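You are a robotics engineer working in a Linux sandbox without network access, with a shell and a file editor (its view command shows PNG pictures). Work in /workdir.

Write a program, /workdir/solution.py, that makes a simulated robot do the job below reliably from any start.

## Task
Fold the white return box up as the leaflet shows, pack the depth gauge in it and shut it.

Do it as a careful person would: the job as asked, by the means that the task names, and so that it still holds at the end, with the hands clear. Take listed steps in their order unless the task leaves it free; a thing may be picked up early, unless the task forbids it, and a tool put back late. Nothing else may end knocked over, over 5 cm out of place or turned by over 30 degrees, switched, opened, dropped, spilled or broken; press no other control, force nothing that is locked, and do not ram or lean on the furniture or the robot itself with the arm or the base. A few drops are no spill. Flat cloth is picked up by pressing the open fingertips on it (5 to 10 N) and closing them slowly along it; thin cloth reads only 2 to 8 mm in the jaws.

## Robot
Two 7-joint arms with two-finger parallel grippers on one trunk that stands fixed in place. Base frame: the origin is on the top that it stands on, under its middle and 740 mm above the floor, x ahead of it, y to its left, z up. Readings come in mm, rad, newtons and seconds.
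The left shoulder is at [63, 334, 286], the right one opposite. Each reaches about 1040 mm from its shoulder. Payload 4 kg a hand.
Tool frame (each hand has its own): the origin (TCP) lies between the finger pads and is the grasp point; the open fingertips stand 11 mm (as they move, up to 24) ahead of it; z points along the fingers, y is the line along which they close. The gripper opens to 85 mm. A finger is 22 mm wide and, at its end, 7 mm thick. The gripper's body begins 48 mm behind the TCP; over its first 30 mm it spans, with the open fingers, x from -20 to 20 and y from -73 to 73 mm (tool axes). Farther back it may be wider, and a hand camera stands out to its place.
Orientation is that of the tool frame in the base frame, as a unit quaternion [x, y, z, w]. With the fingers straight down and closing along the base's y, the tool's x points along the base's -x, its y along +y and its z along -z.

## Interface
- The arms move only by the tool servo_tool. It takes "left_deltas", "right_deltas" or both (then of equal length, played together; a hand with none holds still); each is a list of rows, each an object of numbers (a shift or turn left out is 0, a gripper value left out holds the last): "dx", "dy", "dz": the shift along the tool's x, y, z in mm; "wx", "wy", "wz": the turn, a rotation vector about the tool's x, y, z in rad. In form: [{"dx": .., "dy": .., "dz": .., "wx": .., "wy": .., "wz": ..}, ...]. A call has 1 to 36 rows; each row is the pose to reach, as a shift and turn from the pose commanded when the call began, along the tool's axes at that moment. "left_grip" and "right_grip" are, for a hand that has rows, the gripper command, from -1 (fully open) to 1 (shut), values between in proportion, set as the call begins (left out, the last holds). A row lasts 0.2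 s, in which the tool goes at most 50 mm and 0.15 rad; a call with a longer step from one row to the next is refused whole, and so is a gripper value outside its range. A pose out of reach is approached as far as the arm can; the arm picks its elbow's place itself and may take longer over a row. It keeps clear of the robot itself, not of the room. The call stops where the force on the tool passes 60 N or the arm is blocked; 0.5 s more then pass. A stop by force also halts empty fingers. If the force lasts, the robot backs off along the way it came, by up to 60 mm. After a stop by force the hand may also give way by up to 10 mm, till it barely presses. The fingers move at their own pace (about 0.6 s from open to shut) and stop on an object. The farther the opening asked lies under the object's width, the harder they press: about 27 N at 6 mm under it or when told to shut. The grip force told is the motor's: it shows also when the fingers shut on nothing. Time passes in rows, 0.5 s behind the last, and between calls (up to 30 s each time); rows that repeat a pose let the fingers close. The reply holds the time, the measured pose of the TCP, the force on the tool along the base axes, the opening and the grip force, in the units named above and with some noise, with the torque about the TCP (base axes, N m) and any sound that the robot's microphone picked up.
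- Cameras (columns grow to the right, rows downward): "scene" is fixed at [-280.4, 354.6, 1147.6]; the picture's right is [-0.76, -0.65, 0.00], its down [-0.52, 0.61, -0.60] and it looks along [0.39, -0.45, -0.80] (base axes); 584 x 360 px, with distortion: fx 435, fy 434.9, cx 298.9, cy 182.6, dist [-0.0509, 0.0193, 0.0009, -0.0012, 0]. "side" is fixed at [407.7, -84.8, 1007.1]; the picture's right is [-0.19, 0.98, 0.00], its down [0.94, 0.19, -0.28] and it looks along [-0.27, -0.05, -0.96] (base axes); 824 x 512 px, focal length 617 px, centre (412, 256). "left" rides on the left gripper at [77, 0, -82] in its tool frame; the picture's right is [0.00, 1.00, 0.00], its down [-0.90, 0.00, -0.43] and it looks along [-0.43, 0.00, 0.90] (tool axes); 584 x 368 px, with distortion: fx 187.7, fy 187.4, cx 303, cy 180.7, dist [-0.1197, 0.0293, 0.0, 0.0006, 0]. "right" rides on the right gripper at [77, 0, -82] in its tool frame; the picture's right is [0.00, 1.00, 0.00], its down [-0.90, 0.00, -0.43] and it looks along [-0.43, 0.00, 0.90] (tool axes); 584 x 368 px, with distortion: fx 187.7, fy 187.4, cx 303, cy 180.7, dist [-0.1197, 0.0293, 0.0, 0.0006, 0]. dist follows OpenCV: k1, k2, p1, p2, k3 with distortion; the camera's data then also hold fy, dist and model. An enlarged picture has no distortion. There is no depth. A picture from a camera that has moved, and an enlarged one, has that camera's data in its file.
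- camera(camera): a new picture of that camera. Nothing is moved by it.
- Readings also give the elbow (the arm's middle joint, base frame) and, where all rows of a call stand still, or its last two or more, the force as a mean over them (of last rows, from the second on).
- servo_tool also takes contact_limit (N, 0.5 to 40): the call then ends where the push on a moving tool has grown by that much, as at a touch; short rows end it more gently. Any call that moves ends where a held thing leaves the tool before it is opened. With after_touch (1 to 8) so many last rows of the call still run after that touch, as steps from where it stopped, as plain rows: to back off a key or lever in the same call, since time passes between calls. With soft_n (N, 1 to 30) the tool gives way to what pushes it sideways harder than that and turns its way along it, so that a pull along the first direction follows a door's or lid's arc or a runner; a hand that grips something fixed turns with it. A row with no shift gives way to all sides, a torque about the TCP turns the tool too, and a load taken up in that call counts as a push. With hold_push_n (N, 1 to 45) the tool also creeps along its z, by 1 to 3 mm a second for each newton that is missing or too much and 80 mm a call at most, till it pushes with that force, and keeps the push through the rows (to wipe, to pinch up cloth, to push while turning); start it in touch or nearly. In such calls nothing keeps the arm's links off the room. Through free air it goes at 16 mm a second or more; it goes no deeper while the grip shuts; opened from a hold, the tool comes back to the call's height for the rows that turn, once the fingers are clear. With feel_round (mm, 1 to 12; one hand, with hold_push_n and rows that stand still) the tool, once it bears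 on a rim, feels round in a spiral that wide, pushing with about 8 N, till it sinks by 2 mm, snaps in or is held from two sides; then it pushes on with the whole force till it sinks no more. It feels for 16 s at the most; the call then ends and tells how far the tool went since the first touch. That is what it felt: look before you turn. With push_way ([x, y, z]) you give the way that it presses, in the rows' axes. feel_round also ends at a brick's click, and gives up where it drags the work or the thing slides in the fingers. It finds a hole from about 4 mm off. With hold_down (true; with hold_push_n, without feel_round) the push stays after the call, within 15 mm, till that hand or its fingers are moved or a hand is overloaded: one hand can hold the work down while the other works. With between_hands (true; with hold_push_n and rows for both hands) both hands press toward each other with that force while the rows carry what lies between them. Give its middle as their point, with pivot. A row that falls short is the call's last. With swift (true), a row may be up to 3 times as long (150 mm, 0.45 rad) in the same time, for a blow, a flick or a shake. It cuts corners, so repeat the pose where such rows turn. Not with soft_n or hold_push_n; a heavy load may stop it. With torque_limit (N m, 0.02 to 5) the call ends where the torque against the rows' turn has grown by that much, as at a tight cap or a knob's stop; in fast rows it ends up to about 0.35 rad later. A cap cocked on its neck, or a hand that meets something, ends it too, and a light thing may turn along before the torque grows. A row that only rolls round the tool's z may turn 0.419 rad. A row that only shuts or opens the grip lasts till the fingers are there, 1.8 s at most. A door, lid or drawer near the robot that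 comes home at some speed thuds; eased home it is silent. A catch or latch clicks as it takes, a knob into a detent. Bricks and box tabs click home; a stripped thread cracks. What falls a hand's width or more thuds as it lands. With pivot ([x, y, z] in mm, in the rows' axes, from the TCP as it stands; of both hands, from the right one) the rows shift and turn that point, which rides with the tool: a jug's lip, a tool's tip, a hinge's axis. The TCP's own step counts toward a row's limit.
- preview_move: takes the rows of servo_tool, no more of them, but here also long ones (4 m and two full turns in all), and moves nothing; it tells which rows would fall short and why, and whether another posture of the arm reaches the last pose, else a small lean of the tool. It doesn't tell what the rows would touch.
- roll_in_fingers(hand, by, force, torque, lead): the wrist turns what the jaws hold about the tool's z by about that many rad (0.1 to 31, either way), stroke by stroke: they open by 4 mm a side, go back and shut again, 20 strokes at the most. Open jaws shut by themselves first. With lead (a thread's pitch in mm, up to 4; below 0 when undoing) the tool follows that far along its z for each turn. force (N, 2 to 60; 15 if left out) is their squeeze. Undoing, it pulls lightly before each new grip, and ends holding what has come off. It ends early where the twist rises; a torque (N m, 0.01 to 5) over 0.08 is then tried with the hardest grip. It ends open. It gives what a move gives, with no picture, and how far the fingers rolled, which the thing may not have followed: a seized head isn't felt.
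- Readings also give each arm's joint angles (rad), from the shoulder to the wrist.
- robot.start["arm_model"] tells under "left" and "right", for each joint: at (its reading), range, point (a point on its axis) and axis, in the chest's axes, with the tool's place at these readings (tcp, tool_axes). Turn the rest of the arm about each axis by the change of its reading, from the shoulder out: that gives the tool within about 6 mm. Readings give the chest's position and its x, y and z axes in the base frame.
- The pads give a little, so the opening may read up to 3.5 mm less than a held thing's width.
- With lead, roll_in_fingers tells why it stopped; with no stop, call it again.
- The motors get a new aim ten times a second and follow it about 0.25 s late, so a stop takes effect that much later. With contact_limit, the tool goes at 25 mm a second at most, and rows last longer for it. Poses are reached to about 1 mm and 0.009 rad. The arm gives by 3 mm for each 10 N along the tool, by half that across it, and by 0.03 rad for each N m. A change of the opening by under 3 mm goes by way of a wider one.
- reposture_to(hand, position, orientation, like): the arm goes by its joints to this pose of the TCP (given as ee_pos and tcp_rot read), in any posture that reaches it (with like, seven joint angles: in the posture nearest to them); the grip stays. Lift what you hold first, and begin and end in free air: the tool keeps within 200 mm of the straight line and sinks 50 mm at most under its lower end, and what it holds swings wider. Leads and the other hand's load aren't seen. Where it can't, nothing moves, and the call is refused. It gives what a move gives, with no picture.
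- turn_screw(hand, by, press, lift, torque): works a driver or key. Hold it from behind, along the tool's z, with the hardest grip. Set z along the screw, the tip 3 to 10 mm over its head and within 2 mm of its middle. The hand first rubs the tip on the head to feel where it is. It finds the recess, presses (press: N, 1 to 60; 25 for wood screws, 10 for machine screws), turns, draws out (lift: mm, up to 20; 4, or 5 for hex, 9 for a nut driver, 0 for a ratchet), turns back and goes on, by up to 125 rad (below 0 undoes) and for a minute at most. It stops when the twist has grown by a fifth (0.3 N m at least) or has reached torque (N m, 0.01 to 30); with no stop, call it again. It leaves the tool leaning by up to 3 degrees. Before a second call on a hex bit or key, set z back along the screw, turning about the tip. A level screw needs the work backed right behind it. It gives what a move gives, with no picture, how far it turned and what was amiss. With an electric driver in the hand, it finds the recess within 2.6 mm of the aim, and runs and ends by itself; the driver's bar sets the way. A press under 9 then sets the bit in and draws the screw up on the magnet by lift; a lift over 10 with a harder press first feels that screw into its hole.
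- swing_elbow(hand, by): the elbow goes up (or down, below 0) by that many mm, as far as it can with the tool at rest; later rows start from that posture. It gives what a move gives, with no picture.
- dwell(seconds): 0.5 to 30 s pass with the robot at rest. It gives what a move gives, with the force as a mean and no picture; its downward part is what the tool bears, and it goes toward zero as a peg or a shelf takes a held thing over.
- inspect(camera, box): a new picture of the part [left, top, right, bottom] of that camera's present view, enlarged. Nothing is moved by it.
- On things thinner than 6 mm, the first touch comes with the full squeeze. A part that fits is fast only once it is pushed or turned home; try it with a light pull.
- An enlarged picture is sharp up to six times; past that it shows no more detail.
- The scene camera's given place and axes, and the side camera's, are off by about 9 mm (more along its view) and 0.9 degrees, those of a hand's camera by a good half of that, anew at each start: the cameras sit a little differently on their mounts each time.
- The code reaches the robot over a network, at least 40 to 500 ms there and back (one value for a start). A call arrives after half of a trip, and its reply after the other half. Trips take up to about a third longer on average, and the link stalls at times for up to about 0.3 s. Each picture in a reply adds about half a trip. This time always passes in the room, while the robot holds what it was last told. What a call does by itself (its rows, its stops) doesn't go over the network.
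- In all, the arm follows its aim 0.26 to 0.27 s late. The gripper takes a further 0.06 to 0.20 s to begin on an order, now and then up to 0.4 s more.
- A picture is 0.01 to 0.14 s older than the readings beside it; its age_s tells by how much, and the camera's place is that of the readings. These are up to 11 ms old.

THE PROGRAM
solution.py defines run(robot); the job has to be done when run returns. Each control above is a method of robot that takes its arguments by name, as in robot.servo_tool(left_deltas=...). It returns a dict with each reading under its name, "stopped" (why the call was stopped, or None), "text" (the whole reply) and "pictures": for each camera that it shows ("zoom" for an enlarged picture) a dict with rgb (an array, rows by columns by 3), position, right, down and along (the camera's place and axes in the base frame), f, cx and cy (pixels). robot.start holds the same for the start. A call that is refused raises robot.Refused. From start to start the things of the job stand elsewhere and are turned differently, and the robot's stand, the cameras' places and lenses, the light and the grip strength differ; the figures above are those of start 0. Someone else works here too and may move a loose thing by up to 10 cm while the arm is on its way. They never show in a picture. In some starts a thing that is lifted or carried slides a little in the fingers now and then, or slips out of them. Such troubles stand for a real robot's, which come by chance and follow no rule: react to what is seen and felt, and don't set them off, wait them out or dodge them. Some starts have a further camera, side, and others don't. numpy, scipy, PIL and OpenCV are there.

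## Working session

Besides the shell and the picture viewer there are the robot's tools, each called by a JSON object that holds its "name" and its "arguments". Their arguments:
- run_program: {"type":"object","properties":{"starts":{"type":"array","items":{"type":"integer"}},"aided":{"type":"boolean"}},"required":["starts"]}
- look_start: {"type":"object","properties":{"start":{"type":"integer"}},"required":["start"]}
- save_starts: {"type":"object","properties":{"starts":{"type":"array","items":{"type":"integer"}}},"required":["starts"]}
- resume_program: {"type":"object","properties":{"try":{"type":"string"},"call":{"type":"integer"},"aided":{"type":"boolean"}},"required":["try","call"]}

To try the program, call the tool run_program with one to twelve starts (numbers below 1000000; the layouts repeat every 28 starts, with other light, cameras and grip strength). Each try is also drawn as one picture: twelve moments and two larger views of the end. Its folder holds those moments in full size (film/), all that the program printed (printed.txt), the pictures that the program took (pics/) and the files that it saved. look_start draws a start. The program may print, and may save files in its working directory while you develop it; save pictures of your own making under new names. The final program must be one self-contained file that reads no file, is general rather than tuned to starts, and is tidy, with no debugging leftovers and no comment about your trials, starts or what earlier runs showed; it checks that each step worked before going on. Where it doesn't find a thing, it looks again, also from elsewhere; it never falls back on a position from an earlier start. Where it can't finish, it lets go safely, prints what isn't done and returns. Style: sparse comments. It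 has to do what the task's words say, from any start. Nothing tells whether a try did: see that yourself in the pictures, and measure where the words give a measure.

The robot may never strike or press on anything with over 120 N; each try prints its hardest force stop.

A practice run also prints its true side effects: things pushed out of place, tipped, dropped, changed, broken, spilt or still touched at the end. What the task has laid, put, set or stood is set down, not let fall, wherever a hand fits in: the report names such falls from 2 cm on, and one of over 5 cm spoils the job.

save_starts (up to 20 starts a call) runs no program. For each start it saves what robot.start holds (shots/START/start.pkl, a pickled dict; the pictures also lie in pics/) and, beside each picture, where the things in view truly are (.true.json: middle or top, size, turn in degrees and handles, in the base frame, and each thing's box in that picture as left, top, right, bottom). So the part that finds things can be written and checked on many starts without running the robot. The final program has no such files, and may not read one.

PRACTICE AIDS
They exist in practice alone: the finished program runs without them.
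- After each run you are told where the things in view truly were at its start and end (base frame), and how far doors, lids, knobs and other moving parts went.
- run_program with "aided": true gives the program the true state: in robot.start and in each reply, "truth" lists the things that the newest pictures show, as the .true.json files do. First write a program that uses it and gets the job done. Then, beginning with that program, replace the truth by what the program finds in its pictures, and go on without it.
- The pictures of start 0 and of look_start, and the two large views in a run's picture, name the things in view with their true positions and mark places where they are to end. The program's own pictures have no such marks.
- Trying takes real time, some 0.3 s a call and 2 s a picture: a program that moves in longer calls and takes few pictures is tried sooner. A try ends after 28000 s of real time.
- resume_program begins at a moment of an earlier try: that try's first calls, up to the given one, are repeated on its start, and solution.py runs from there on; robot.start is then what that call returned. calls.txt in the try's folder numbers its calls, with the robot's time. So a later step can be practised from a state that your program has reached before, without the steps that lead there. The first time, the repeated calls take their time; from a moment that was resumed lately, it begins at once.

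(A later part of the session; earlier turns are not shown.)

```bash
cd /workdir; cat src/c_eyes.py
```

```text
# ---------------------------------------------------------------- seeing

class View:
    """One picture of a hand's camera, in colour measures that shadows hardly change."""

    def __init__(self, picture, hand, eyes):
        self.picture, self.hand, self.eyes = picture, hand, eyes
        self.axes = vec(picture['right'], picture['down'], picture['along'])
        rgb = picture['rgb'].astype('f4')
        soft = cv2.GaussianBlur(rgb, (0, 0), 0.8)
        logs = np.log(soft + 3)
        hue = logs[..., 0] - logs[..., 2]
        if hand not in eyes.brown:
            lit = hue[soft.max(2) > 45]
            eyes.brown[hand] = np.median(lit[lit > np.percentile(lit, 96) - 0.12])
        brown = eyes.brown[hand]
        self.hue = hue - brown
        self.light = soft.mean(2)
        self.green = logs[..., 1] - (logs[..., 0] + logs[..., 2]) / 2
        self.pale = (rgb[..., 1] + rgb[..., 2]) / 2 - rgb[..., 0] * (np.exp(-brown) + np.exp(0.06 - brown / 2)) / 2
        self.wood = np.clip((self.hue + 0.3) / 0.1, 0, 1) * (abs(self.green - 0.06) < 0.16)
        self.bare = self.wood * (self.hue > -0.12) * (self.light > 45)
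        self.white = np.clip((-0.28 - self.hue) / 0.1, 0, 1) * np.clip((self.light - 40) / 25, 0, 1)

    def eye(self):
        return vec(*self.picture['position']) + self.eyes.mount[self.hand][:3] @ self.axes

    def project(self, points, mount=None):
        c, m = self.picture, self.eyes.mount[self.hand] if mount is None else mount
        q = ((points - vec(*c['position'])) @ self.axes.T - m[:3]) @ rot(np.radians(m[3:]))
        z = np.maximum(q[..., 2], 1e-3)
        x, y = q[..., 0] / z, q[..., 1] / z
        r2 = np.minimum(x * x + y * y, 6)
        k1, k2, p1, p2, k3 = c.get('dist', [0] * 5)
        k = 1 + k1 * r2 + k2 * r2 ** 2 + k3 * r2 ** 3
        uv = np.stack([c['f'] * (x * k + 2 * p1 * x * y + p2 * (r2 + 2 * x * x)) + c['cx'],
                       c.get('fy', c['f']) * (y * k + 2 * p2 * x * y + p1 * (r2 + 2 * y * y)) + c['cy']], -1)
        return np.where((r2 < 6)[..., None], uv, -1e3)

    def read(self, layer, uv):
        uv = (uv - 0.5).astype('f4')
        return cv2.remap(layer.astype('f4', copy=False), uv[..., 0], uv[..., 1], cv2.INTER_LINEAR)

    def plan(self, layer, grid):
        return self.read(layer, self.project(grid))


def ground(centre, half, cell, z=0.0):
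    x, y = (centre[k] + np.arange(-half[k], half[k] + 1e-6, cell) for k in (0, 1))
    return np.stack(np.broadcast_arrays(x[:, None], y[None, :], z), -1)


def best_match(layers, patterns, grid, turns):
    """Slide and turn the patterns over the layers; gives (score, x, y, turn) of the best fit."""
    best, mid = (-np.inf,), (len(patterns[0]) - 1) // 2
    layers = [cv2.copyMakeBorder(a.astype('f4'), mid, mid, mid, mid, cv2.BORDER_CONSTANT) for a in layers]
    for turn in turns:
        M = cv2.getRotationMatrix2D((mid, mid), float(turn), 1)
        score = sum(cv2.matchTemplate(a, cv2.warpAffine(p.astype('f4'), M, p.shape), cv2.TM_CCORR)
                    for a, p in zip(layers, patterns))
        at = np.unravel_index(score.argmax(), score.shape)
        best = max(best, (float(score[at]), *grid[at][:2], float(turn)))
    return best


def rim_pattern(mask, width):
    """Weights that sum to one just inside the mask, and to minus one just outside."""
    inside = mask & (ndimage.distance_transform_edt(mask) <= width)
    outside = ~mask & (ndimage.distance_transform_edt(~mask) <= width)
    return inside / max(inside.sum(), 1) - outside / max(outside.sum(), 1)


class Eyes:
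    def __init__(self, arms):
        self.arms, self.card, self.brown = arms, Card(), {}
        self.mount = {h: np.zeros(6) for h in (*HANDS, 'scene')}
        self.certainty = np.diag(np.tile(vec(4, 4, 5, .5, .5, .5), 2) ** -2)

    def look(self, h):
        return View(self.arms.note(self.arms.robot.camera(camera=h))['pictures'][h], h, self)

    def search(self, views, place, folds, half, turns, cell=4):
        """The box's rough place, within half of the given one; gives its score too."""
        frames = self.card.frames(place, folds)
        patch, grid = ground(place, (280, 280), cell), ground(place, (half + 280, half + 280), cell)
        layers = [v.plan(v.white - v.wood, grid) / 2 / len(views) for v in views]
        patterns = [rim_pattern(np.isfinite(self.card.cast(frames, v.eye(), patch)[0]), 14 / cell) for v in views]
        if not any(folds.values()):
            layers, patterns = [np.clip(sum(layers) * len(views), -.5, .5)], patterns[:1]
        score, x, y, turn = best_match(layers, patterns, grid, turns)
        return vec(x, y, wrap(place[2] + turn)), score

    def colours(self, views, place, folds):
        """How many pixels within the card's outline show the table, and how many show white."""
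        points = self.card.rim_points(self.card.frames(place, folds), slice(None))[0]
        counts = vec(0, 1)
        for v in views:
            uv, mask = v.project(points), np.zeros(v.hue.shape, 'u1')
            for i in range(len(self.card.names)):
                corners = uv[(self.card.owner == i) & (uv[:, 0] > -1e3)]
                if len(corners) > 4:
                    cv2.fillPoly(mask, [corners[::2].astype('i4')], 1)
            mask = cv2.erode(mask, np.ones((3, 3))) > 0
            counts += v.bare[mask].sum(), v.white[mask].sum()
        return counts

    def bare(self, views, place, folds):
        table, white = self.colours(views, place, folds)
        return table / (table + white)

    def support(self, views, place, folds, hinges=('floor',)):
        """How well the pictures bear out the panels that hang on these hinges."""
        frames = self.card.frames(place, folds)
        among = np.isin(self.card.owner, sum(map(self.card.hanging_on, hinges), []))
        edges = [self.match_rim(v, frames, 3, among)[3:] for v in views]
        return (sum(2 * np.sum(good * (1 - abs(shift) / 5)) - 0.15 * len(good) for shift, good in edges)
                + self.colours(views, place, folds) @ vec(-1, 0.3) / 40)

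    def measure(self, views, place, folds, usual):
        """The folds, with those hinges found anew whose usual angles are given."""
        def best(options, hinges):
            return max(options, key=lambda f: self.support(views, place, f, hinges) - sum(abs(f[n] - usual[n]) for n in hinges) / 8)

        folds = best([{**folds, **{n: t * a + (1 - t) * folds.get(n, 0) for n, a in usual.items()}} for t in np.arange(0, 1.25, 0.1)], usual)
        for name in usual:
            folds = best([{**folds, name: a} for a in np.r_[folds[name], -5:usual[name] + 26:5]], [name])
        return folds

    def locate(self, views, place, folds, usual, half, turns):
        """The best fit near the place; the hinges in usual may have been bent since, most likely to those angles."""
        def fitted(p, f):
            return self.refine(views, p, f, {name: 5 for name, angle in f.items() if abs(angle) > 5})

        fits = []
        for guess in [{**folds, **usual}] + [folds] * bool(usual):
            fits.append(fitted(place, guess))
            found = self.search(views, place, guess, half, turns)[0]
            if norm(wrap(found - place)) > 5:
                fits.append(fitted(found, guess))
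        worth = lambda fit: self.support(views, fit.place, fit.folds) - sum(abs(fit.folds.get(n, 0) - usual[n]) for n in usual) / 8
        best = max(fits, key=worth)
        return max(best, fitted(best.place, self.measure(views, best.place, folds, usual)), key=worth) if usual else best

    def match_rim(self, view, frames, span, among=True):
        """For the rim points in view: their indices, pixels, normals, and the shift to the edge seen there."""
        card, eye = self.card, view.eye()
        points, ways = card.rim_points(frames, slice(None))
        across = unit(np.cross(ways, points - eye))
        uv = view.project(points)
        normal = unit(view.project(points + ways * .5) - uv)[:, ::-1] * vec(1, -1)
        rate = np.sum((view.project(points + across * .1) - uv) * normal, 1) * 10
        size = vec(*view.pale.shape[::-1])
        pick = np.flatnonzero(((uv > 8) & (uv < size - 8)).all(1) & (abs(rate) > 0.1) & among)
        fan = lambda pixels: points[pick, None] + (across[pick] / rate[pick, None])[:, None] * pixels[:, None]
        depth, white = card.cast(frames, eye, fan(vec(-.2, .2)))
        pick = pick[(white[:, 0] != white[:, 1]) & (depth.min(1) > 0.985)]
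        if not len(pick):
            return pick, uv[pick], normal[pick], np.zeros(0), np.zeros(0, bool)
        fine = card.cast(frames, eye, fan(np.arange(-6.125, 6.2, .25)))[1]
        model = ndimage.gaussian_filter1d((fine[:, 1:] + fine[:, :-1]) / 2, 3.2, axis=1)[:, 8:-8:2]
        model -= model.mean(1, keepdims=True)
        power = np.maximum(np.sum(model ** 2, 1), 1e-6)[:, None]
        lines = uv[pick, None] + normal[pick, None] * np.arange(-4 - span, 4.1 + span, .5)[:, None]
        pale, hue = (np.lib.stride_tricks.sliding_window_view(view.read(a, lines), 17, 1) for a in (view.pale, view.hue))
        gain = np.einsum('nsk,nk->ns', pale, model) / power
        likeness = gain * np.sqrt(power / (17 * pale.var(2) + 17 * 2 ** 2))
        likeness[(np.einsum('nsk,nk->ns', hue, model) / power > -0.22) | (gain < 10)] = 0
        rows, k = np.arange(len(pick)), np.clip(likeness.argmax(1), 1, likeness.shape[1] - 2)
        a, b, c = (likeness[rows, k + d] for d in (-1, 0, 1))
        shift = (k + np.clip((a - c) / np.minimum(2 * (a - 2 * b + c), -1e-6), -.5, .5)) / 2 - span
        return pick, uv[pick], normal[pick], shift, (b > 0.85) & (b >= a) & (b >= c) & (np.minimum(a, c) > 0)

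    def refine(self, views, place, folds, loose=None, learn=False):
        """Fit the box's place, the loose hinges {name: spread} and the cameras' mounts to the edges seen."""
        loose, card, before = loose or {}, self.card, dict(self.mount)
        x0 = np.r_[self.mount['left'], self.mount['right'], place, [folds.get(n, 0) for n in loose]]
        prior = np.diag(np.r_[np.zeros(12), vec(30, 30, 10, *loose.values()) ** -2])
        prior[:12, :12] = self.certainty
        frames_of = lambda x: card.frames(x[12:15], {**folds, **dict(zip(loose, x[15:]))})
        mount_of = lambda x, v: x[:6] if v.hand == 'left' else x[6:12]
        x = x0.copy()
        for span in (8, 5, 3, 2, 2):
            self.mount = dict(before, left=x[:6], right=x[6:12])
            found = [self.match_rim(v, frames_of(x), span) for v in views]
            trials = [x] + list(x + 0.01 * np.eye(len(x)))
            frames = [frames_of(y) if k == 0 or k > 12 else None for k, y in enumerate(trials)]
            J, r = [], []
            for v, (pick, _, normal, shift, good) in zip(views, found):
                along = np.array([np.sum(v.project(card.rim_points(f or frames[0], pick[good])[0], mount_of(y, v)) * normal[good], 1)
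                                  for y, f in zip(trials, frames)])
                J.append((along[1:] - along[0]).T / 0.01)
                r.append(shift[good])
            J, r, dx = np.concatenate(J), np.concatenate(r), np.zeros(len(x))
            for width in span * vec(1, .6, .4, .25):
                w = 1 / (1 + ((r - J @ dx) / width) ** 2) ** 2
                information = J.T * w @ J + prior
                dx = np.linalg.solve(information, J.T * w @ r + prior @ (x0 - x))
            x = x + dx
        close = np.sum(abs(r - J @ dx) < 1)
        fit = Fit(x[12:15], {**folds, **dict(zip(loose, x[15:]))}, close / max(1, sum(len(f[0]) for f in found)), close,
                  np.sqrt(np.diag(np.linalg.inv(information)))[12:])
        self.mount = before
        if learn and fit.share > 0.3:
            self.mount = dict(before, left=x[:6], right=x[6:12])
            self.certainty = np.linalg.inv(np.linalg.inv(information)[:12, :12])
        return fit


class Fit:
    def __init__(self, place, folds, share, count, spread):
        self.place, self.folds, self.share, self.count, self.spread = place, folds, share, count, spread


def find_gauge(views, centre, half, cell, turns):
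    """Match the gauge's top (dark frame, pale display, green button); gives its place and a score."""
    x, y, _ = np.moveaxis(ground((0, 0), (66, 66), cell), -1, 0)
    mean = lambda mask: mask / mask.sum()
    body, button = (abs(x) < 46) & (abs(y) < 26), (abs(x - 31) < 11) & (abs(y + 10) < 7)
    display = (abs(x + 10) < 26) & (abs(y) < 17)
    frame = body & ~display & (x < 18)
    patterns = [(mean(display) - mean(frame)) / 3, 2 * (mean(button) - mean(frame)), -rim_pattern(body, 10 / cell) / 3]
    grid = ground(centre, (half, half), cell, GAUGE[2])
    found = []
    for v in views:
        layers = np.log(np.clip(v.light, 25, None)), np.clip(v.green, 0.1, 0.4), v.wood
        seen = v.plan(np.ones_like(v.wood), grid) > 0.99
        found.append(best_match([seen * v.plan(a - a.mean(), grid) for a in layers], patterns, grid, turns))
    score, *place = max(found)
    return vec(*place), score


class Table:
    """The table's top as a rectangle, with the things on it that are not part of the job."""
    CELL, HALF, TALL = 10, 1100, 280

    def __init__(self, views, covered, feet):
        grid = ground((0, 0), (self.HALF, self.HALF), self.CELL)
        xy = grid[..., :2]
        free = np.max([v.plan(v.wood, grid) for v in views], 0) > 0.5
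        known = norm(xy[..., None, :] - feet).min(-1) < FOOT + 15
        known[self.cells(covered)] = True
        free |= ndimage.binary_dilation(known, iterations=2)
        parts, _ = ndimage.label(ndimage.binary_opening(free, iterations=3))
        top = xy[parts == np.bincount(parts[parts > 0]).argmax()]
        top = top + np.random.default_rng(0).uniform(-.5, .5, top.shape) * self.CELL
        bins = np.arange(-1.5 * self.HALF, 1.5 * self.HALF, self.CELL)
        counts = lambda turn: np.array([np.histogram(a, bins)[0] for a in (top @ rot_z(turn)[:2, :2]).T])
        turn = max(np.arange(0, 90, 0.5), key=lambda t: np.sum((counts(t)[:, 2:] - counts(t)[:, :-2]) ** 2.0))
        low, high = np.array([bins[np.flatnonzero(c > 0.2 * c.max())[[0, -1]] + (0, 1)] for c in counts(turn)]).T
        axes = rot_z(turn)[:2, :2].T
        self.normals, self.limits = np.r_[-axes, axes], np.r_[-low, high]
        inside = self.limits - xy @ self.normals.T
        things = ndimage.binary_opening((inside.min(-1) > 0) & ~free, np.ones((5, 5)))
        distance, nearest = ndimage.distance_transform_edt(~things, return_indices=True)
        self.distance = (distance - 0.5) * self.CELL
        # A wall may stand close behind the side that the things are on.
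        long_sides = np.tile(high - low == min(high - low), 2)
        crowd = np.sum(inside[things & (norm(xy - vec(200, 0)) < 700)] < 250, 0)
        rear = np.argmax(crowd * long_sides)
        self.overhang = np.where(np.arange(4) == rear, 50, np.where(long_sides, 600, 100))
        # The leaflet leans back from its front edge.
        parts, count = ndimage.label(things)
        fronts = np.r_[0, ndimage.maximum(inside[..., rear], parts, np.arange(count) + 1)]
        self.depth = fronts[parts[tuple(nearest)]] - inside[..., rear] + 15

    def cells(self, points):
        index = np.round((points[..., :2] + self.HALF) / self.CELL).astype(int).clip(0, 2 * self.HALF // self.CELL)
        return index[..., 0], index[..., 1]

    def inside(self, points):
        return (self.limits - points[..., :2] @ self.normals.T).min(-1)

    def clearance(self, points):
        cells, z = self.cells(points), points[..., 2]
        beside = np.maximum(self.distance[cells], np.maximum(z - self.TALL, 0.42 * z - 0.91 * self.depth[cells]))
        return np.minimum(beside, (self.limits + self.overhang - points[..., :2] @ self.normals.T).min(-1))
```

```bash
cd /workdir; cat src/d_plan.py
```

```text
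# ---------------------------------------------------------------- planning

HOVER, GRASP_Z, CARRY_Z = 215, 22, 34


def walled(folds):
    return folds.get('front', 0) > 75


def handles(folds):
    """Where a hand takes the box to slide it: by the front wall once that stands, else by pressing on the floor."""
    if walled(folds):
        return [finger((x, -58, 14), heading) for x in (0, -35, 35) for heading in (0, 180)]
    return [tip_at((0, 0, CARD), tool(heading), (0, 0, finger_reach(85))) for heading in (0, 90, 180, 270)]


def penalty(room):
    return np.clip(15 - room, 0, None) / 2 + 4 * np.clip(-room, 0, 20)


def nearest(grid, place):
    offset = grid - place
    return np.unravel_index((norm(offset[..., :2]) + 2 * abs(wrap(offset[..., 2]))).argmin(), grid.shape[:3])


def distances(toll, start):
    """What it costs to get from the start to each cell of a grid over x, y and turn."""
    far, strides = np.full(toll.shape, np.inf), norm(ground((0, 0), (1, 1), 1)[:, :, None] + np.outer((-1, 0, 1), (0, 0, 1)))
    far[start] = 0
    for _ in range(max(toll.shape) + 15):
        around = np.pad(np.pad(far, ((0, 0), (0, 0), (1, 1)), 'wrap'), ((1, 1), (1, 1), (0, 0)), 'edge')
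        far = np.minimum(far, ndimage.grey_erosion(around, structure=-strides)[1:-1, 1:-1, 1:-1] + toll)
    return far


def course(grid, far, goal):
    cells = [goal]
    while True:
        near = [(i, j, k % far.shape[2]) for i, j, k in np.array(cells[0]) + list(itertools.product((0, -1, 1), repeat=3))
                if 0 <= i < far.shape[0] and 0 <= j < far.shape[1]]
        at = min(near, key=lambda n: far[n])
        if not 0 < far[at] < far[cells[0]]:
            return np.array([grid[n] for n in cells])
        cells.insert(0, at)


class Stance:
    """One way to do a step: poses in the box frame that the working and the holding hand must reach."""

    def __init__(self, work, hold, way=None):
        self.work, self.hold, self.way = work, hold, way


class Planner:
    """Chooses where the box lies for each step, how it gets there, and how the hands travel."""
    AMPLE = 30

    def __init__(self, arms, card, table):
        self.arms, self.card, self.table, self.tolls = arms, card, table, {}
        self.grid = np.stack(np.meshgrid(np.arange(80., 661, 20), np.arange(-560., 561, 20), np.arange(0., 360, 10),
                                         indexing='ij'), -1)

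    def room(self, h, pose):
        centres, radii = self.arms.balls(h, *pose)
        return np.minimum(self.arms.ease(h, *pose, centres, radii), (self.table.clearance(centres[..., :12, :]) - radii[:12]).min(-1))

    def box_room(self, places, folds):
        borne = place_points(places, vec((70, -50, 0), (-70, -50, 0), (50, 90, 0), (-50, 90, 0)))
        room = np.minimum(self.table.inside(borne).min(-1), self.AMPLE)
        live = room > -20
        points = place_points(places[live], self.card.outline(vec(0, 0, 0), folds))
        feet = norm(points[..., None, :2] - self.arms.feet).min(-1) - FOOT - 3
        feet = np.where(points[..., 2] > 2 * CARD, feet, np.maximum(feet + 15, 15 + feet / 10))
        room[live] = np.minimum(room[live], np.minimum(feet, self.table.clearance(points) - 5).min(-1))
        return room

    def step_room(self, places, step, least=-40):
        """The best margin that the step has at each place, and the index of the choice that gives it."""
        base = np.minimum(self.box_room(places, step.before), self.box_room(places, step.after))
        base = np.minimum(base, self.table.inside(place_points(places, step.borne)).min(-1))
        best, choice = np.full(len(places), float(least)), np.zeros(len(places), int)
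        for index, (h, stance) in enumerate(step.choices):
            room, g = base - 0.3 * index, OTHER[h]
            tests = [{g: p} for p in stance.hold] + [{h: p} for p in stance.work]
            tests += [{k: above(p[0], HOVER)} for k, p in ((h, stance.work), (g, stance.hold)) if p]
            tests += [{h: a, g: b} for a, b in zip(stance.work, stance.hold + stance.hold[-1:] * len(stance.work))]
            tests += [{h: above(stance.work[0], HOVER), g: above(b, z)} for b in stance.hold[:1] for z in (0, HOVER)]
            for test in tests:
                live = room > best
                poses = {k: place_pose(places[live], p) for k, p in test.items()}
                margin = self.arms.apart(poses, skip=8) if len(poses) == 2 else self.room(*poses.popitem())
                room[live] = np.minimum(room[live], margin)
            choice[room > best] = index
            best = np.maximum(best, room)
        return best, choice

    def toll(self, folds):
        """How awkward it is to slide the box through each place of the grid."""
        key = tuple(folds.get(n, 0) > 30 for n in ('right side', 'left front ear', 'flap', 'back')) + (walled(folds),)
        if key not in self.tolls:
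            room = self.box_room(self.grid, folds)
            places, reach = self.grid[room > -20], np.full(np.sum(room > -20), -60.)
            for h, handle in itertools.product(HANDS, handles(folds)):
                live = reach < 15
                ways = [self.room(h, place_pose(places[live], above(handle, z))) for z in (0, HOVER)]
                reach[live] = np.maximum(reach[live], np.minimum(*ways))
            room[room > -20] = np.minimum(room[room > -20], reach)
            self.tolls[key] = penalty(room)
        return self.tolls[key]

    def goal(self, place, steps):
        """The grid's index of a place that suits the first step, and as many of the next as may be."""
        toll = self.toll(steps[0].before)
        far = distances(toll, nearest(self.grid, place))
        cells = np.random.default_rng(0).permutation(np.flatnonzero(toll < 7))
        for count in (4000, 30000):
            cells_tried = cells[:count]
            places = self.grid.reshape(-1, 3)[cells_tried]
            room = self.step_room(places, steps[0], -15)[0]
            if np.sum(room > 18) >= 10:
                break
        worth = 3 * np.minimum(room, 18) + 0.3 * room - 0.4 * far.flat[cells_tried]
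        for step in steps[1:]:
            live = room > 8
            room[live] = np.minimum(room[live], self.step_room(places[live], step, 8)[0])
            worth += 8 * np.clip((room - 8) / 12, 0, 1)
        return np.unravel_index(cells_tried[worth.argmax()], far.shape)

    def box_course(self, place, folds, goal):
        return course(self.grid, distances(self.toll(folds), nearest(self.grid, place)), goal)

    def hop(self, place, folds, places):
        """The longest straight slide along the places that one hand can make: hand, handle and line."""
        options = []
        for k, goal in enumerate(places):
            change = vec(*(goal - place)[:2], wrap(goal[2] - place[2]))
            line = place + np.linspace(0, 1, 16)[:, None] * change
            if k and (norm(change[:2]) > 230 or abs(change[2]) > 130):
                break
            loss = min(self.box_room(np.r_[[place], places[:k + 1]], folds).min(), 10) - self.box_room(line, folds).min()
            for h, handle in itertools.product(HANDS, handles(folds)):
                ends = place_pose(line[[0, -1]], above(handle, HOVER))
                room = min(self.room(h, place_pose(line, handle)).min(), self.room(h, ends).min() + 5)
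                options.append((k + 2 * min(room, 5) + min(room, 40) / 50 - 2 * max(0, loss - 4), h, handle, line))
        return max(options, key=lambda o: o[0])[1:]

    def carry(self, gauge, rim, endings):
        """The hand, its grasp and its low way with the gauge round the card's rim, to the best of the endings."""
        spots, options = ground((250, 0), (500, 800), 20, CARRY_Z)[:, :, None], []
        gap = lambda points: norm(spots[..., None, :2] - points[:, :2]).min(-1, initial=1e3)
        free = np.min([gap(rim[rim[:, 2] > 8]) - 60, gap(rim[rim[:, 2] > 45]) - 115, gap(self.arms.feet) - FOOT - 70,
                       self.table.inside(spots) - 10], 0)
        for h, S in self.arms.shoulder.items():
            room = np.minimum(free, self.room(h, (spots, rot_z(bearing(spots - S)) @ tool(0))))
            far = distances(penalty(room), nearest(spots, gauge))
            for (rank, ending), flip in itertools.product(enumerate(endings), (0, 180)):
                grasp, cell = (vec(*gauge[:2], GRASP_Z), tool(gauge[2] + flip)), nearest(spots, ending[0][0])
                track = np.r_[[grasp[0]], course(spots, far, cell)[:-1], [ending[0][0]]]
                rolls = np.linspace(self.arms.roll(h, *grasp), self.arms.roll(h, *ending[0]), len(track))
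                way = [(vec(*p[:2], CARRY_Z), tool(bearing(p - S) + roll)) for p, roll in zip(track, rolls)]
                centres, radii = self.arms.balls(h, *grasp)
                room = min(25, self.room(h, stacked([raised(grasp, 100), grasp] + way + ending)).min(),
                           (norm(centres[1:7, None] - rim) - radii[1:7, None]).min())
                options.append((room - far[cell] / 4 - abs(rolls[-1] - rolls[0]) / 60 - rank / 10, h, grasp, way, ending))
        return max(options, key=lambda o: o[0])[1:]

    def parking(self, gauge, places):
        """Poses that set the gauge down well away from these places of the box."""
        spots = ground((250, 0), (350, 700), 50, GRASP_Z + 0.5).reshape(-1, 3)
        room = np.min([norm(spots[:, None, :2] - places[:, :2]).min(1) - 330, self.table.inside(spots) - 50,
                       self.table.clearance(spots) - 110, norm(spots[:, None, :2] - self.arms.feet).min(1) - FOOT - 110], 0)
        reach = np.max([self.room(h, (spots, rot_z(bearing(spots - S)) @ tool(0))) for h, S in self.arms.shoulder.items()], 0)
        room = np.minimum(np.minimum(room, 3 * reach), 40)
        spots = sorted(spots[room > room.max() - 20], key=lambda spot: norm(spot[:2] - gauge[:2]))
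        return [(spot, tool(heading)) for spot in spots[::1 + len(spots) // 16] for heading in (-90, 0, 90)]

    def aside(self, h, others):
        """A pose for the hand, clear of the other hand's poses."""
        S, options = self.arms.shoulder[h], []
        for r, a, z in itertools.product((320, 420), range(-105, 106, 15), (HOVER + 30, 360)):
            pose = vec(*(S[:2] + r * vec(*cs(a))), z), tool(a)
            room = min(2 * self.room(h, pose), self.arms.apart({h: (pose[0][None], pose[1][None]), OTHER[h]: others}).min(), 70)
            options.append((room - 0.03 * norm(pose[0] - self.arms.aim[h][0]), pose))
        return max(options, key=lambda o: o[0])[1]

    def routes(self, goals, then, alone):
        """Moves that bring the hands to their goals; then holds poses that one of them takes afterwards."""
        def route(h, start, goal, height):
            start = above(start, height)
            arcs = [[start, *self.arms.swing(h, start, above(goal, height), 14, bulge), goal] for bulge in (0, 60, -60, 120)]
            return max(arcs, key=lambda arc: min(self.room(h, stacked(arc[2:-2])).min(), 10))

        plans = [[goals]] + [[{h: goals[h]}, {g: goals[g]}] for h, g in itertools.permutations(goals, 2)]
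        for h, g in ((h, OTHER[h]) for h in goals if not alone):
            swept = stacked(route(h, self.arms.aim[h], goals[h], HOVER) + then.get(h, []))
            plans.append([{g: self.aside(g, swept)}, {h: goals[h]}] + [{g: goals[g]} for _ in {g} & set(goals)])
        options = []
        for plan, height in itertools.product(plans, (HOVER, 280, 345)):
            now, legs, room = dict(self.arms.aim), [], 25
            for leg in plan:
                legs.append({h: route(h, now[h], goal, height) for h, goal in leg.items()})
                poses = {h: stacked(legs[-1].get(h, [now[h]])) for h in HANDS}
                room = min(room, self.arms.apart(poses).min(), *(self.room(h, poses[h]).min() + 10 for h in leg))
                now.update(leg)
            for h, later in then.items():
                room = min(room, self.arms.apart({h: stacked(later), OTHER[h]: stacked([now[OTHER[h]]])}).min())
            options.append((room - len(plan) - height / 100, legs))
        return max(options, key=lambda o: o[0])[1]
```

```bash
cd /workdir; cat src/e_steps.py
```

```text
# ---------------------------------------------------------------- the steps

class Step:
    """leaves: {hinge: (usual, least)}, the angles at which the step leaves the hinges that it bends."""
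    force = 32
    opening = 0

    def __init__(self, name, leaves, stances, borne=()):
        self.name, self.leaves = name, leaves
        self.usual = {hinge: usual for hinge, (usual, _) in leaves.items()}
        self.choices = list(itertools.product(HANDS, stances))
        self.borne = vec(*[(x, y, 0) for x, y in ((0, 0), *borne)])
        self.before = self.after = {}

    def done(self, job):
        return all(job.angle(hinge) >= least for hinge, (_, least) in self.leaves.items())


def holds(point, heading, lean, sways=(0, 15, -15)):
    """Poses that press on the point, leaning away toward heading and swaying to its left."""
    c, s = cs(heading)
    return [[finger(point, heading, (lean * c - k * s, lean * s + k * c))] for k in sways]


class Fold(Step):
    """A closed finger prises a panel up by its free edge and bends it past upright, as card springs back."""

    def __init__(self, name, leaves, hinge, heading, length, bend, holders, borne=(), gap=6):
        self.panel, self.hinge, self.heading = next(iter(leaves)), vec(*hinge), heading
        self.length, self.bend, self.start = length, bend, length + gap
        work = [self.pose(self.start, 0), self.bent(bend)]
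        super().__init__(name, leaves, [Stance(work, hold) for hold in holders], borne)

    def pose(self, out, z):
        return finger((*(self.hinge + vec(*cs(self.heading)) * (out + 11)), z), self.heading)

    def bent(self, angle):
        (c, s), L, lap = cs(angle), self.length, 0.19 * self.length
        if angle <= 90:
            return self.pose(L * c - 5 * min(1, 2 - angle / 45), 0.5 + L * s - lap)
        return self.pose((L - lap) * c + 1.5 * s - 1.5, 0.5 + (L - lap) * s - 1.5 * c)

    def prise(self, job, h):
        """Push against the edge and rise, so that friction takes the edge along."""
        L = self.length
        push = lambda: job.push(h)[:2] @ cs(self.heading)
        for preload in (16, 19, 22):
            out = L - 5
            job.go(h, [self.pose(self.start, -.3), self.pose(out, -.3)], step=3, hold=2)
            for _ in range(3):
                if push() < preload - 2:
                    out -= (preload - push()) * 0.5
                    job.go(h, [self.pose(out, -.3)], step=3, hold=2)
            job.go(h, [self.pose(out - L * (1 - cs(t)[0]), L * cs(t)[1]) for t in range(0, 29, 4)], hold=3)
            lifted = push() > 4
            job.go(h, [self.pose(self.start, L * cs(28)[1] - 3), self.pose(self.start, .5)], step=8)
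            if lifted:
                return
        raise Setback('the edge did not come up')

    def act(self, job, h, way):
        job.lower(h, self.pose(self.start, 6))
        if job.angle(self.panel) < 15:
            self.prise(job, h)
        arc = [self.bent(t) for t in np.linspace(11, self.bend, self.bend // 7)]
        job.go(h, [self.pose(self.start, .5), self.pose(self.length + 1, .5)] + arc, step=5, hold=6)
        job.go(h, arc[:5:-2] + [self.pose(self.start, self.length / 2)], step=10)


class Ears(Step):
    """A finger sweeps both ears of one side round, well past square."""

    def __init__(self, sx):
        self.sx, self.ears = sx, {sy: f'{SIDES[sx]} {end} ear' for sy, end in ((-1, 'front'), (1, 'back'))}
        work = [self.pose(sy, turn) for turn in (-50, 40, 110) for sy in self.ears]
        super().__init__(f'{SIDES[sx]} ears', {ear: (82, 68) for ear in self.ears.values()},
                         [Stance(work, hold) for hold in holds((-45 * sx, 0, CARD), 90 + 90 * sx, 26)])

    def pose(self, sy, turn, z=7, off=14.3):
        c, s = cs(turn)
        return finger((self.sx * (82 - 32 * s + off * c), sy * (EAR_Y + 32 * c + off * s), z), 90 - 90 * self.sx)

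    def act(self, job, h, way):
        for sy, ear in self.ears.items():
            if job.angle(ear) < self.leaves[ear][1]:
                job.lower(h, self.pose(sy, -50, off=17))
                job.go(h, [self.pose(sy, t) for t in np.linspace(-40, 152, 14)], hold=8)
                job.go(h, [self.pose(sy, t) for t in np.linspace(137, 55, 6)] + [self.pose(sy, 55, 60)])


class RollIn(Step):
    """The outer finger stands the front wall up; the inner one rolls the top over and pinches the tabs home."""
    opening = 85

    def __init__(self, holders):
        super().__init__('inner wall', {'front': (89, 80), 'top': (82, 55), 'inner': (97, 70)}, [
            Stance([self.pose(way, -100, 25, 85, 30), self.pose(way, -63, 36, 60, 35), self.low(way, 11, 18)], hold, way)
            for way in (0, 180) for hold in holders])

    def pose(self, heading, y, z, opening, lean):
        c, s = cs(lean)
        return tip_at((0, y + c * opening / 2, z + s * opening / 2), tool(heading, (0, -lean)), (0, 0, finger_reach(opening)))

    def low(self, heading, z, opening):
        """Leaning inward, a pinch lifts the tabs over the floor instead of wedging them into it."""
        return self.pose(heading, -63 - 0.14 * (41 - z), z, opening, -8)

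    def act(self, job, h, way):
        pose = lambda *where: self.pose(way, *where)
        job.lower(h, pose(-100, 25, 85, 30))
        job.go(h, [pose(-85, 28, 85, 30), pose(-63, 36, 85, 30), pose(-63, 36, 85, 35)], step=6, hold=2)
        for opening in (68, 51, 34):
            job.go(h, [pose(-63, 36, opening, 35)], opening, hold=1)
        job.go(h, [pose(-63, 36, 34, 15), pose(-63, 34, 34, 0), self.low(way, 31, 34)], step=3, turn=.06, hold=2)
        job.go(h, [self.low(way, 10, 31)], 31, step=3, hold=2)
        job.arms.heard = ''
        for x in (0, -35, 35):
            along = lambda p: (p[0] + vec(x, 0, 0), p[1])
            if x:
                job.go(h, [along(pose(-74, 14, 60, -4))], step=10, hold=1)
                job.go(h, [along(self.low(way, 10, 31))], 31, hold=3)
            job.go(h, [along(self.low(way, 11, 18))], 0, hold=6)
            job.go(h, [along(pose(-74, 14, 60, -4))], 60, hold=3)
            if job.arms.heard.count('click') != 1:
                break
        job.go(h, [pose(-74, 50, 60, 0), pose(-100, 80, 60, 10)], step=12)


def lid_point(x, along, inside, back, lid):
    """A point that rides on the lid: so far along it from its hinge, and so far to its inner side."""
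    (c, s), (cb, sb) = cs(back + lid), cs(back)
    return vec(x, HALF_Y + BACK * cb + along * c - inside * s, CARD / 2 + BACK * sb + along * s + inside * c)


def behind_lid(x, angle, opening=0, gap=0):
    """The fingers behind the lid's far edge, where that stands at the angle above the back wall's hinge."""
    (c, s), far = cs(angle), FLAP_Y - HALF_Y + CARD / 2
    return tip_at((x, HALF_Y + far * c + gap, far * s - 23.5), tool(90), (-11, 0, finger_reach(opening)))


def lid_rise(job):
    edge = lid_point(0, FLAP_Y - LID_Y, 0, job.angle('back'), job.angle('lid'))
    return bearing(edge[1:] - (HALF_Y, 0))


class LiftLid(Step):
    """The lid is lifted by a wing, which bends the back wall's hinge."""
    force = 25
    opening = 40

    def __init__(self):
        super().__init__('lid off the table', {'back': (23, 13)}, [
            Stance([self.pose(sx, 0), self.pose(sx, 60)], hold, sx) for sx in SIDES for hold in holds((0, -15, CARD), -90, 24, (-15 * sx, 0))],
            [(0, 130)])

    def pose(self, sx, angle):
        c, s = cs(angle)
        return finger((sx * 78, HALF_Y + 88.5 * c - 10.5 * s, 1.5 + 88.5 * s + 10.5 * c), 90, (0, 35 - angle))

    def act(self, job, h, sx):
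        job.lower(h, self.pose(sx, 0))
        job.go(h, [self.pose(sx, 0)], 0, hold=3)
        job.go(h, [self.pose(sx, t) for t in range(5, 61, 5)], hold=8)
        job.go(h, [self.pose(sx, t) for t in range(55, 29, -5)], hold=1)
        job.go(h, [self.pose(sx, 30)], 40, hold=2)


class RaiseBack(Step):
    """A finger pushes the lid from behind till the back wall stands and the lid tips forward."""
    force = 13

    def __init__(self):
        work = [behind_lid(0, 25, gap=15), behind_lid(0, 60), self.pose(35)]
        super().__init__('back wall', {'back': (46, 36), 'lid': (14, -10)},
                         [Stance(work, hold) for hold in holds((0, -66, 41), -90, 33, (0, 20, -20))])

    def pose(self, lid):
        return tip_at(lid_point(0, 84, -1.5, 90, lid), tool(90), (-11, 0, 24))

    def act(self, job, h, way):
        rise = lid_rise(job)
        job.lower(h, behind_lid(0, rise, gap=15))
        job.go(h, [behind_lid(0, t) for t in np.linspace(rise, 90, 16)], step=10)
        job.go(h, [self.pose(t) for t in (10, 20, 30, 35)], step=6, hold=6)
        job.go(h, [self.pose(10), behind_lid(0, 80), behind_lid(0, 65), behind_lid(0, 50, gap=10)], step=12)


class Pack(Step):
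    """The gauge is carried low to the box, over the wall, and set down on its floor."""
    force = 0

    def __init__(self):
        super().__init__('depth gauge', {}, [Stance([(vec(0, -5, 25.5), tool(way))], [], way) for way in (0, 180)])

    def act(self, job, h, way):
        job.carry_gauge([[job.at((vec(*p), tool(heading))) for p in ((*via, 70), (0, -5, 70), (0, -5, 25.5))]
                         for heading in (0, 180) for via in ((0, -140), (160, -25), (-160, -25))], boxed=True)

    def done(self, job):
        if not job.spot_gauge(job.views, 180):
            job.seek_gauge()
        x, y, _ = box_pose(job.place, (job.gauge, np.eye(3)))[0]
        job.packed = abs(x) < 45 and abs(y) < 35
        return job.packed


class TuckWings(Step):
    """One wing slides in along the leaning finger that holds the box; the hand that lowers the lid tucks the other."""
    force = 13
    opening = 85

    def __init__(self):
        stances = [Stance([behind_lid(40 * sx, 55, 85, 10), self.block(sx, 86, 34, 27, 102), self.block(sx, 88, 58, 27, 76),
                           self.block(sx, 88, 70, -3, 88)], [self.horn(sx, 38), self.horn(sx, 19)], sx) for sx in SIDES]
        super().__init__('wings', {'back': (86, 72), 'lid': (54, 38), 'left wing': (84, 74), 'right wing': (84, 74)}, stances)

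    def horn(self, sx, lean):
        return tip_at((-82 * sx, 22, 40.5), tool(90 + 90 * sx, (-sx * lean, 0)), (-1, 0, 24))

    def block(self, sx, back, lid, depth, x):
        """Open fingers, one on the lid's back and one that deep beside its edge at x."""
        low = lid_point(sx * x, 80, depth - 1.5, back, lid)
        high = lid_point(sx * (x - np.sqrt(85 ** 2 - depth ** 2)), 80, -1.5, back, lid)
        y = unit(low - high) * sx
        z = unit(y * y[2] - vec(0, 0, 1))
        return tip_at((low + high) / 2, np.stack([np.cross(y, z), y, z], 1), (-11, 0, finger_reach(85)))

    def act(self, job, h, sx):
        g, rise = OTHER[h], lid_rise(job)
        block = lambda *where: self.block(sx, *where)
        job.lower(h, behind_lid(40 * sx, rise - 3, 85, 10))
        job.go(h, [behind_lid(40 * sx, t, 85) for t in np.linspace(rise, 90, 8)], step=10)
        job.go(h, [block(83, 30, 0, 100)], step=6, hold=2)
        sunk = job.sunk(g, self.horn(sx, 38))
        horn = lambda lean: (self.horn(sx, lean)[0] + sunk, self.horn(sx, lean)[1])
        job.go(g, [horn(lean) for lean in (33, 28, 23, 19)], turn=.05, hold=2)
        job.go(h, [block(86, 34, 0, 102), block(86, 34, 27, 102)], step=5, hold=1)
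        job.go(h, [block(86, 34, 27, 76)], step=3, hold=2)
        for lids in ((40, 46), (52, 58)):
            job.go(h, [block(88, t, 27, 76) for t in lids], step=4, hold=2)
            if job.push(h)[2] > 12:
                raise Setback('a wing stands on the wall')
        job.go(h, [block(88, 58, 27, 88), block(88, 58, -3, 88), block(88, 64, -3, 88)], step=4, hold=1)
        out = raised(self.horn(sx, 19), 5)
        job.go(g, [out, (out[0] + vec(-40 * sx, 0, 15), out[1])], step=5, hold=1)
        job.go(h, [block(88, 68, -3, 88), block(88, 50, -8, 88)], step=4, hold=1)


class TuckFlap(Step):
    """One finger lowers the lid while the other bends the flap in behind the front wall; then the lid is pressed home."""
    force = 0

    def __init__(self):
        stances = []
        for sway in (0, 15, -15):
            R = tool(-90, (sway, -30))
            stances.append(Stance([self.on_lid(87, tilt) for tilt in (40, 12, -4)],
                                  [self.on_flap(R, 87, 23, 70, 14), self.on_flap(R, 87, 12, 103)], R))
        super().__init__('flap and lid', {'back': (90, 83), 'lid': (91, 84), 'flap': (88, 70)}, stances)

    def on_lid(self, back, tilt):
        return tip_at(lid_point(0, 58, -1.5, back, 180 - back - tilt), tool(90, (0, 30)), (11, 0, 24))

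    def on_flap(self, R, back, tilt, bend, gap=0):
        """The finger's corner on the flap's outer face, and above the wall, with the lid at that tilt from level."""
        hinge, (c, s) = lid_point(0, FLAP_Y - LID_Y, 0, back, 180 - back - tilt), cs(bend - tilt)
        return tip_at(hinge + min(19, (hinge[2] - 56) / s) * vec(0, -c, -s) + (1.5 + gap) * vec(0, -s, c), R, (-11, 0, 24))

    def tilt(self, job):
        return 180 - job.angle('back') - job.angle('lid')

    def tuck(self, job, h, R):
        g, back, bend = OTHER[h], job.angle('back'), min(job.angle('flap'), 70)
        job.go(h, [self.on_lid(back, t) for t in (30, 23)], step=4, hold=2)
        job.lower(g, self.on_flap(R, back, 23, bend, 14))
        job.glance({'lid': 157 - back})
        back = job.angle('back')
        job.go(g, [self.on_flap(R, back, 23, t) for t in np.linspace(bend, 103, 5)], step=3, hold=1)
        tilts = (21, 19, 17, 15, 13, 12)
        job.arms.move({h: [job.at(self.on_lid(back, t)) for t in tilts], g: [job.at(self.on_flap(R, back, t, 103)) for t in tilts]}, hold=3)
        blocked = job.push(h)[2] > 10
        job.go(g, [raised(self.on_flap(R, back, 12, 103, gap), gap / 2) for gap in (10, 45)], step=6, hold=2)
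        job.glance({'lid': 168 - back, 'flap': 95})
        if blocked or job.angle('flap') < 82:
            raise Setback('the flap did not go in')

    def act(self, job, h, R):
        tilt = self.tilt(job)
        job.lower(h, self.on_lid(job.angle('back'), tilt + 10))
        if tilt > 15 or job.angle('flap') < 80:
            self.tuck(job, h, R)
        job.go(h, [self.on_lid(89, 6), self.on_lid(91, 0), self.on_lid(91, -5)], step=2, hold=10)
        job.go(h, [self.on_lid(91, 10)], step=3)

    def done(self, job):
        return super().done(job) and self.tilt(job) < 3.5


def leaflet():
    """The steps in their order; the top, wings and flap are creased while they still lie flat."""
    front_holds = holds((0, 42, CARD), 90, 24)
    steps = [Fold(f'{side} side', {f'{side} side': (82, 70), f'{side} front ear': (-12, -90), f'{side} back ear': (-12, -90)},
                  (sx * HALF_X, 0), 90 - 90 * sx, WALL, 166, holds((-45 * sx, 0, CARD), 90 + 90 * sx, 24)) for sx, side in SIDES.items()]
    steps += [Ears(1), Ears(-1),
              Fold('crease of the top', {'top': (73, 55)}, (0, -TOP_Y), -90, INNER_END - TOP_Y, 148, front_holds, [(-40, -100), (40, -100)]),
              Fold('front wall', {'front': (45, 36)}, (0, -HALF_Y), -90, WALL + 1.5, 90, front_holds, gap=24),
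              RollIn(holds((0, 42, CARD), 90, 28))]
    steps += [Fold(f'crease of the {side} wing', {f'{side} wing': (61, 50)}, (sx * WING_X, 150), 90 - 90 * sx, WING, 120,
                   holds((-42 * sx, 150, CARD), 90 + 90 * sx, 20), [(-60, 190), (60, 190), (-60, 110), (60, 110)])
              for sx, side in SIDES.items()]
    steps += [Fold('crease of the flap', {'flap': (68, 56)}, (0, FLAP_Y), 90, 31, 130, holds((0, 128, CARD), -90, 30),
                   [(-40, 205), (40, 205)]),
              LiftLid(), RaiseBack(), Pack(), TuckWings(), TuckFlap()]
    folds = {}
    for step in steps:
        step.before = folds
        step.after = folds = {**folds, **step.usual}
    return steps
```

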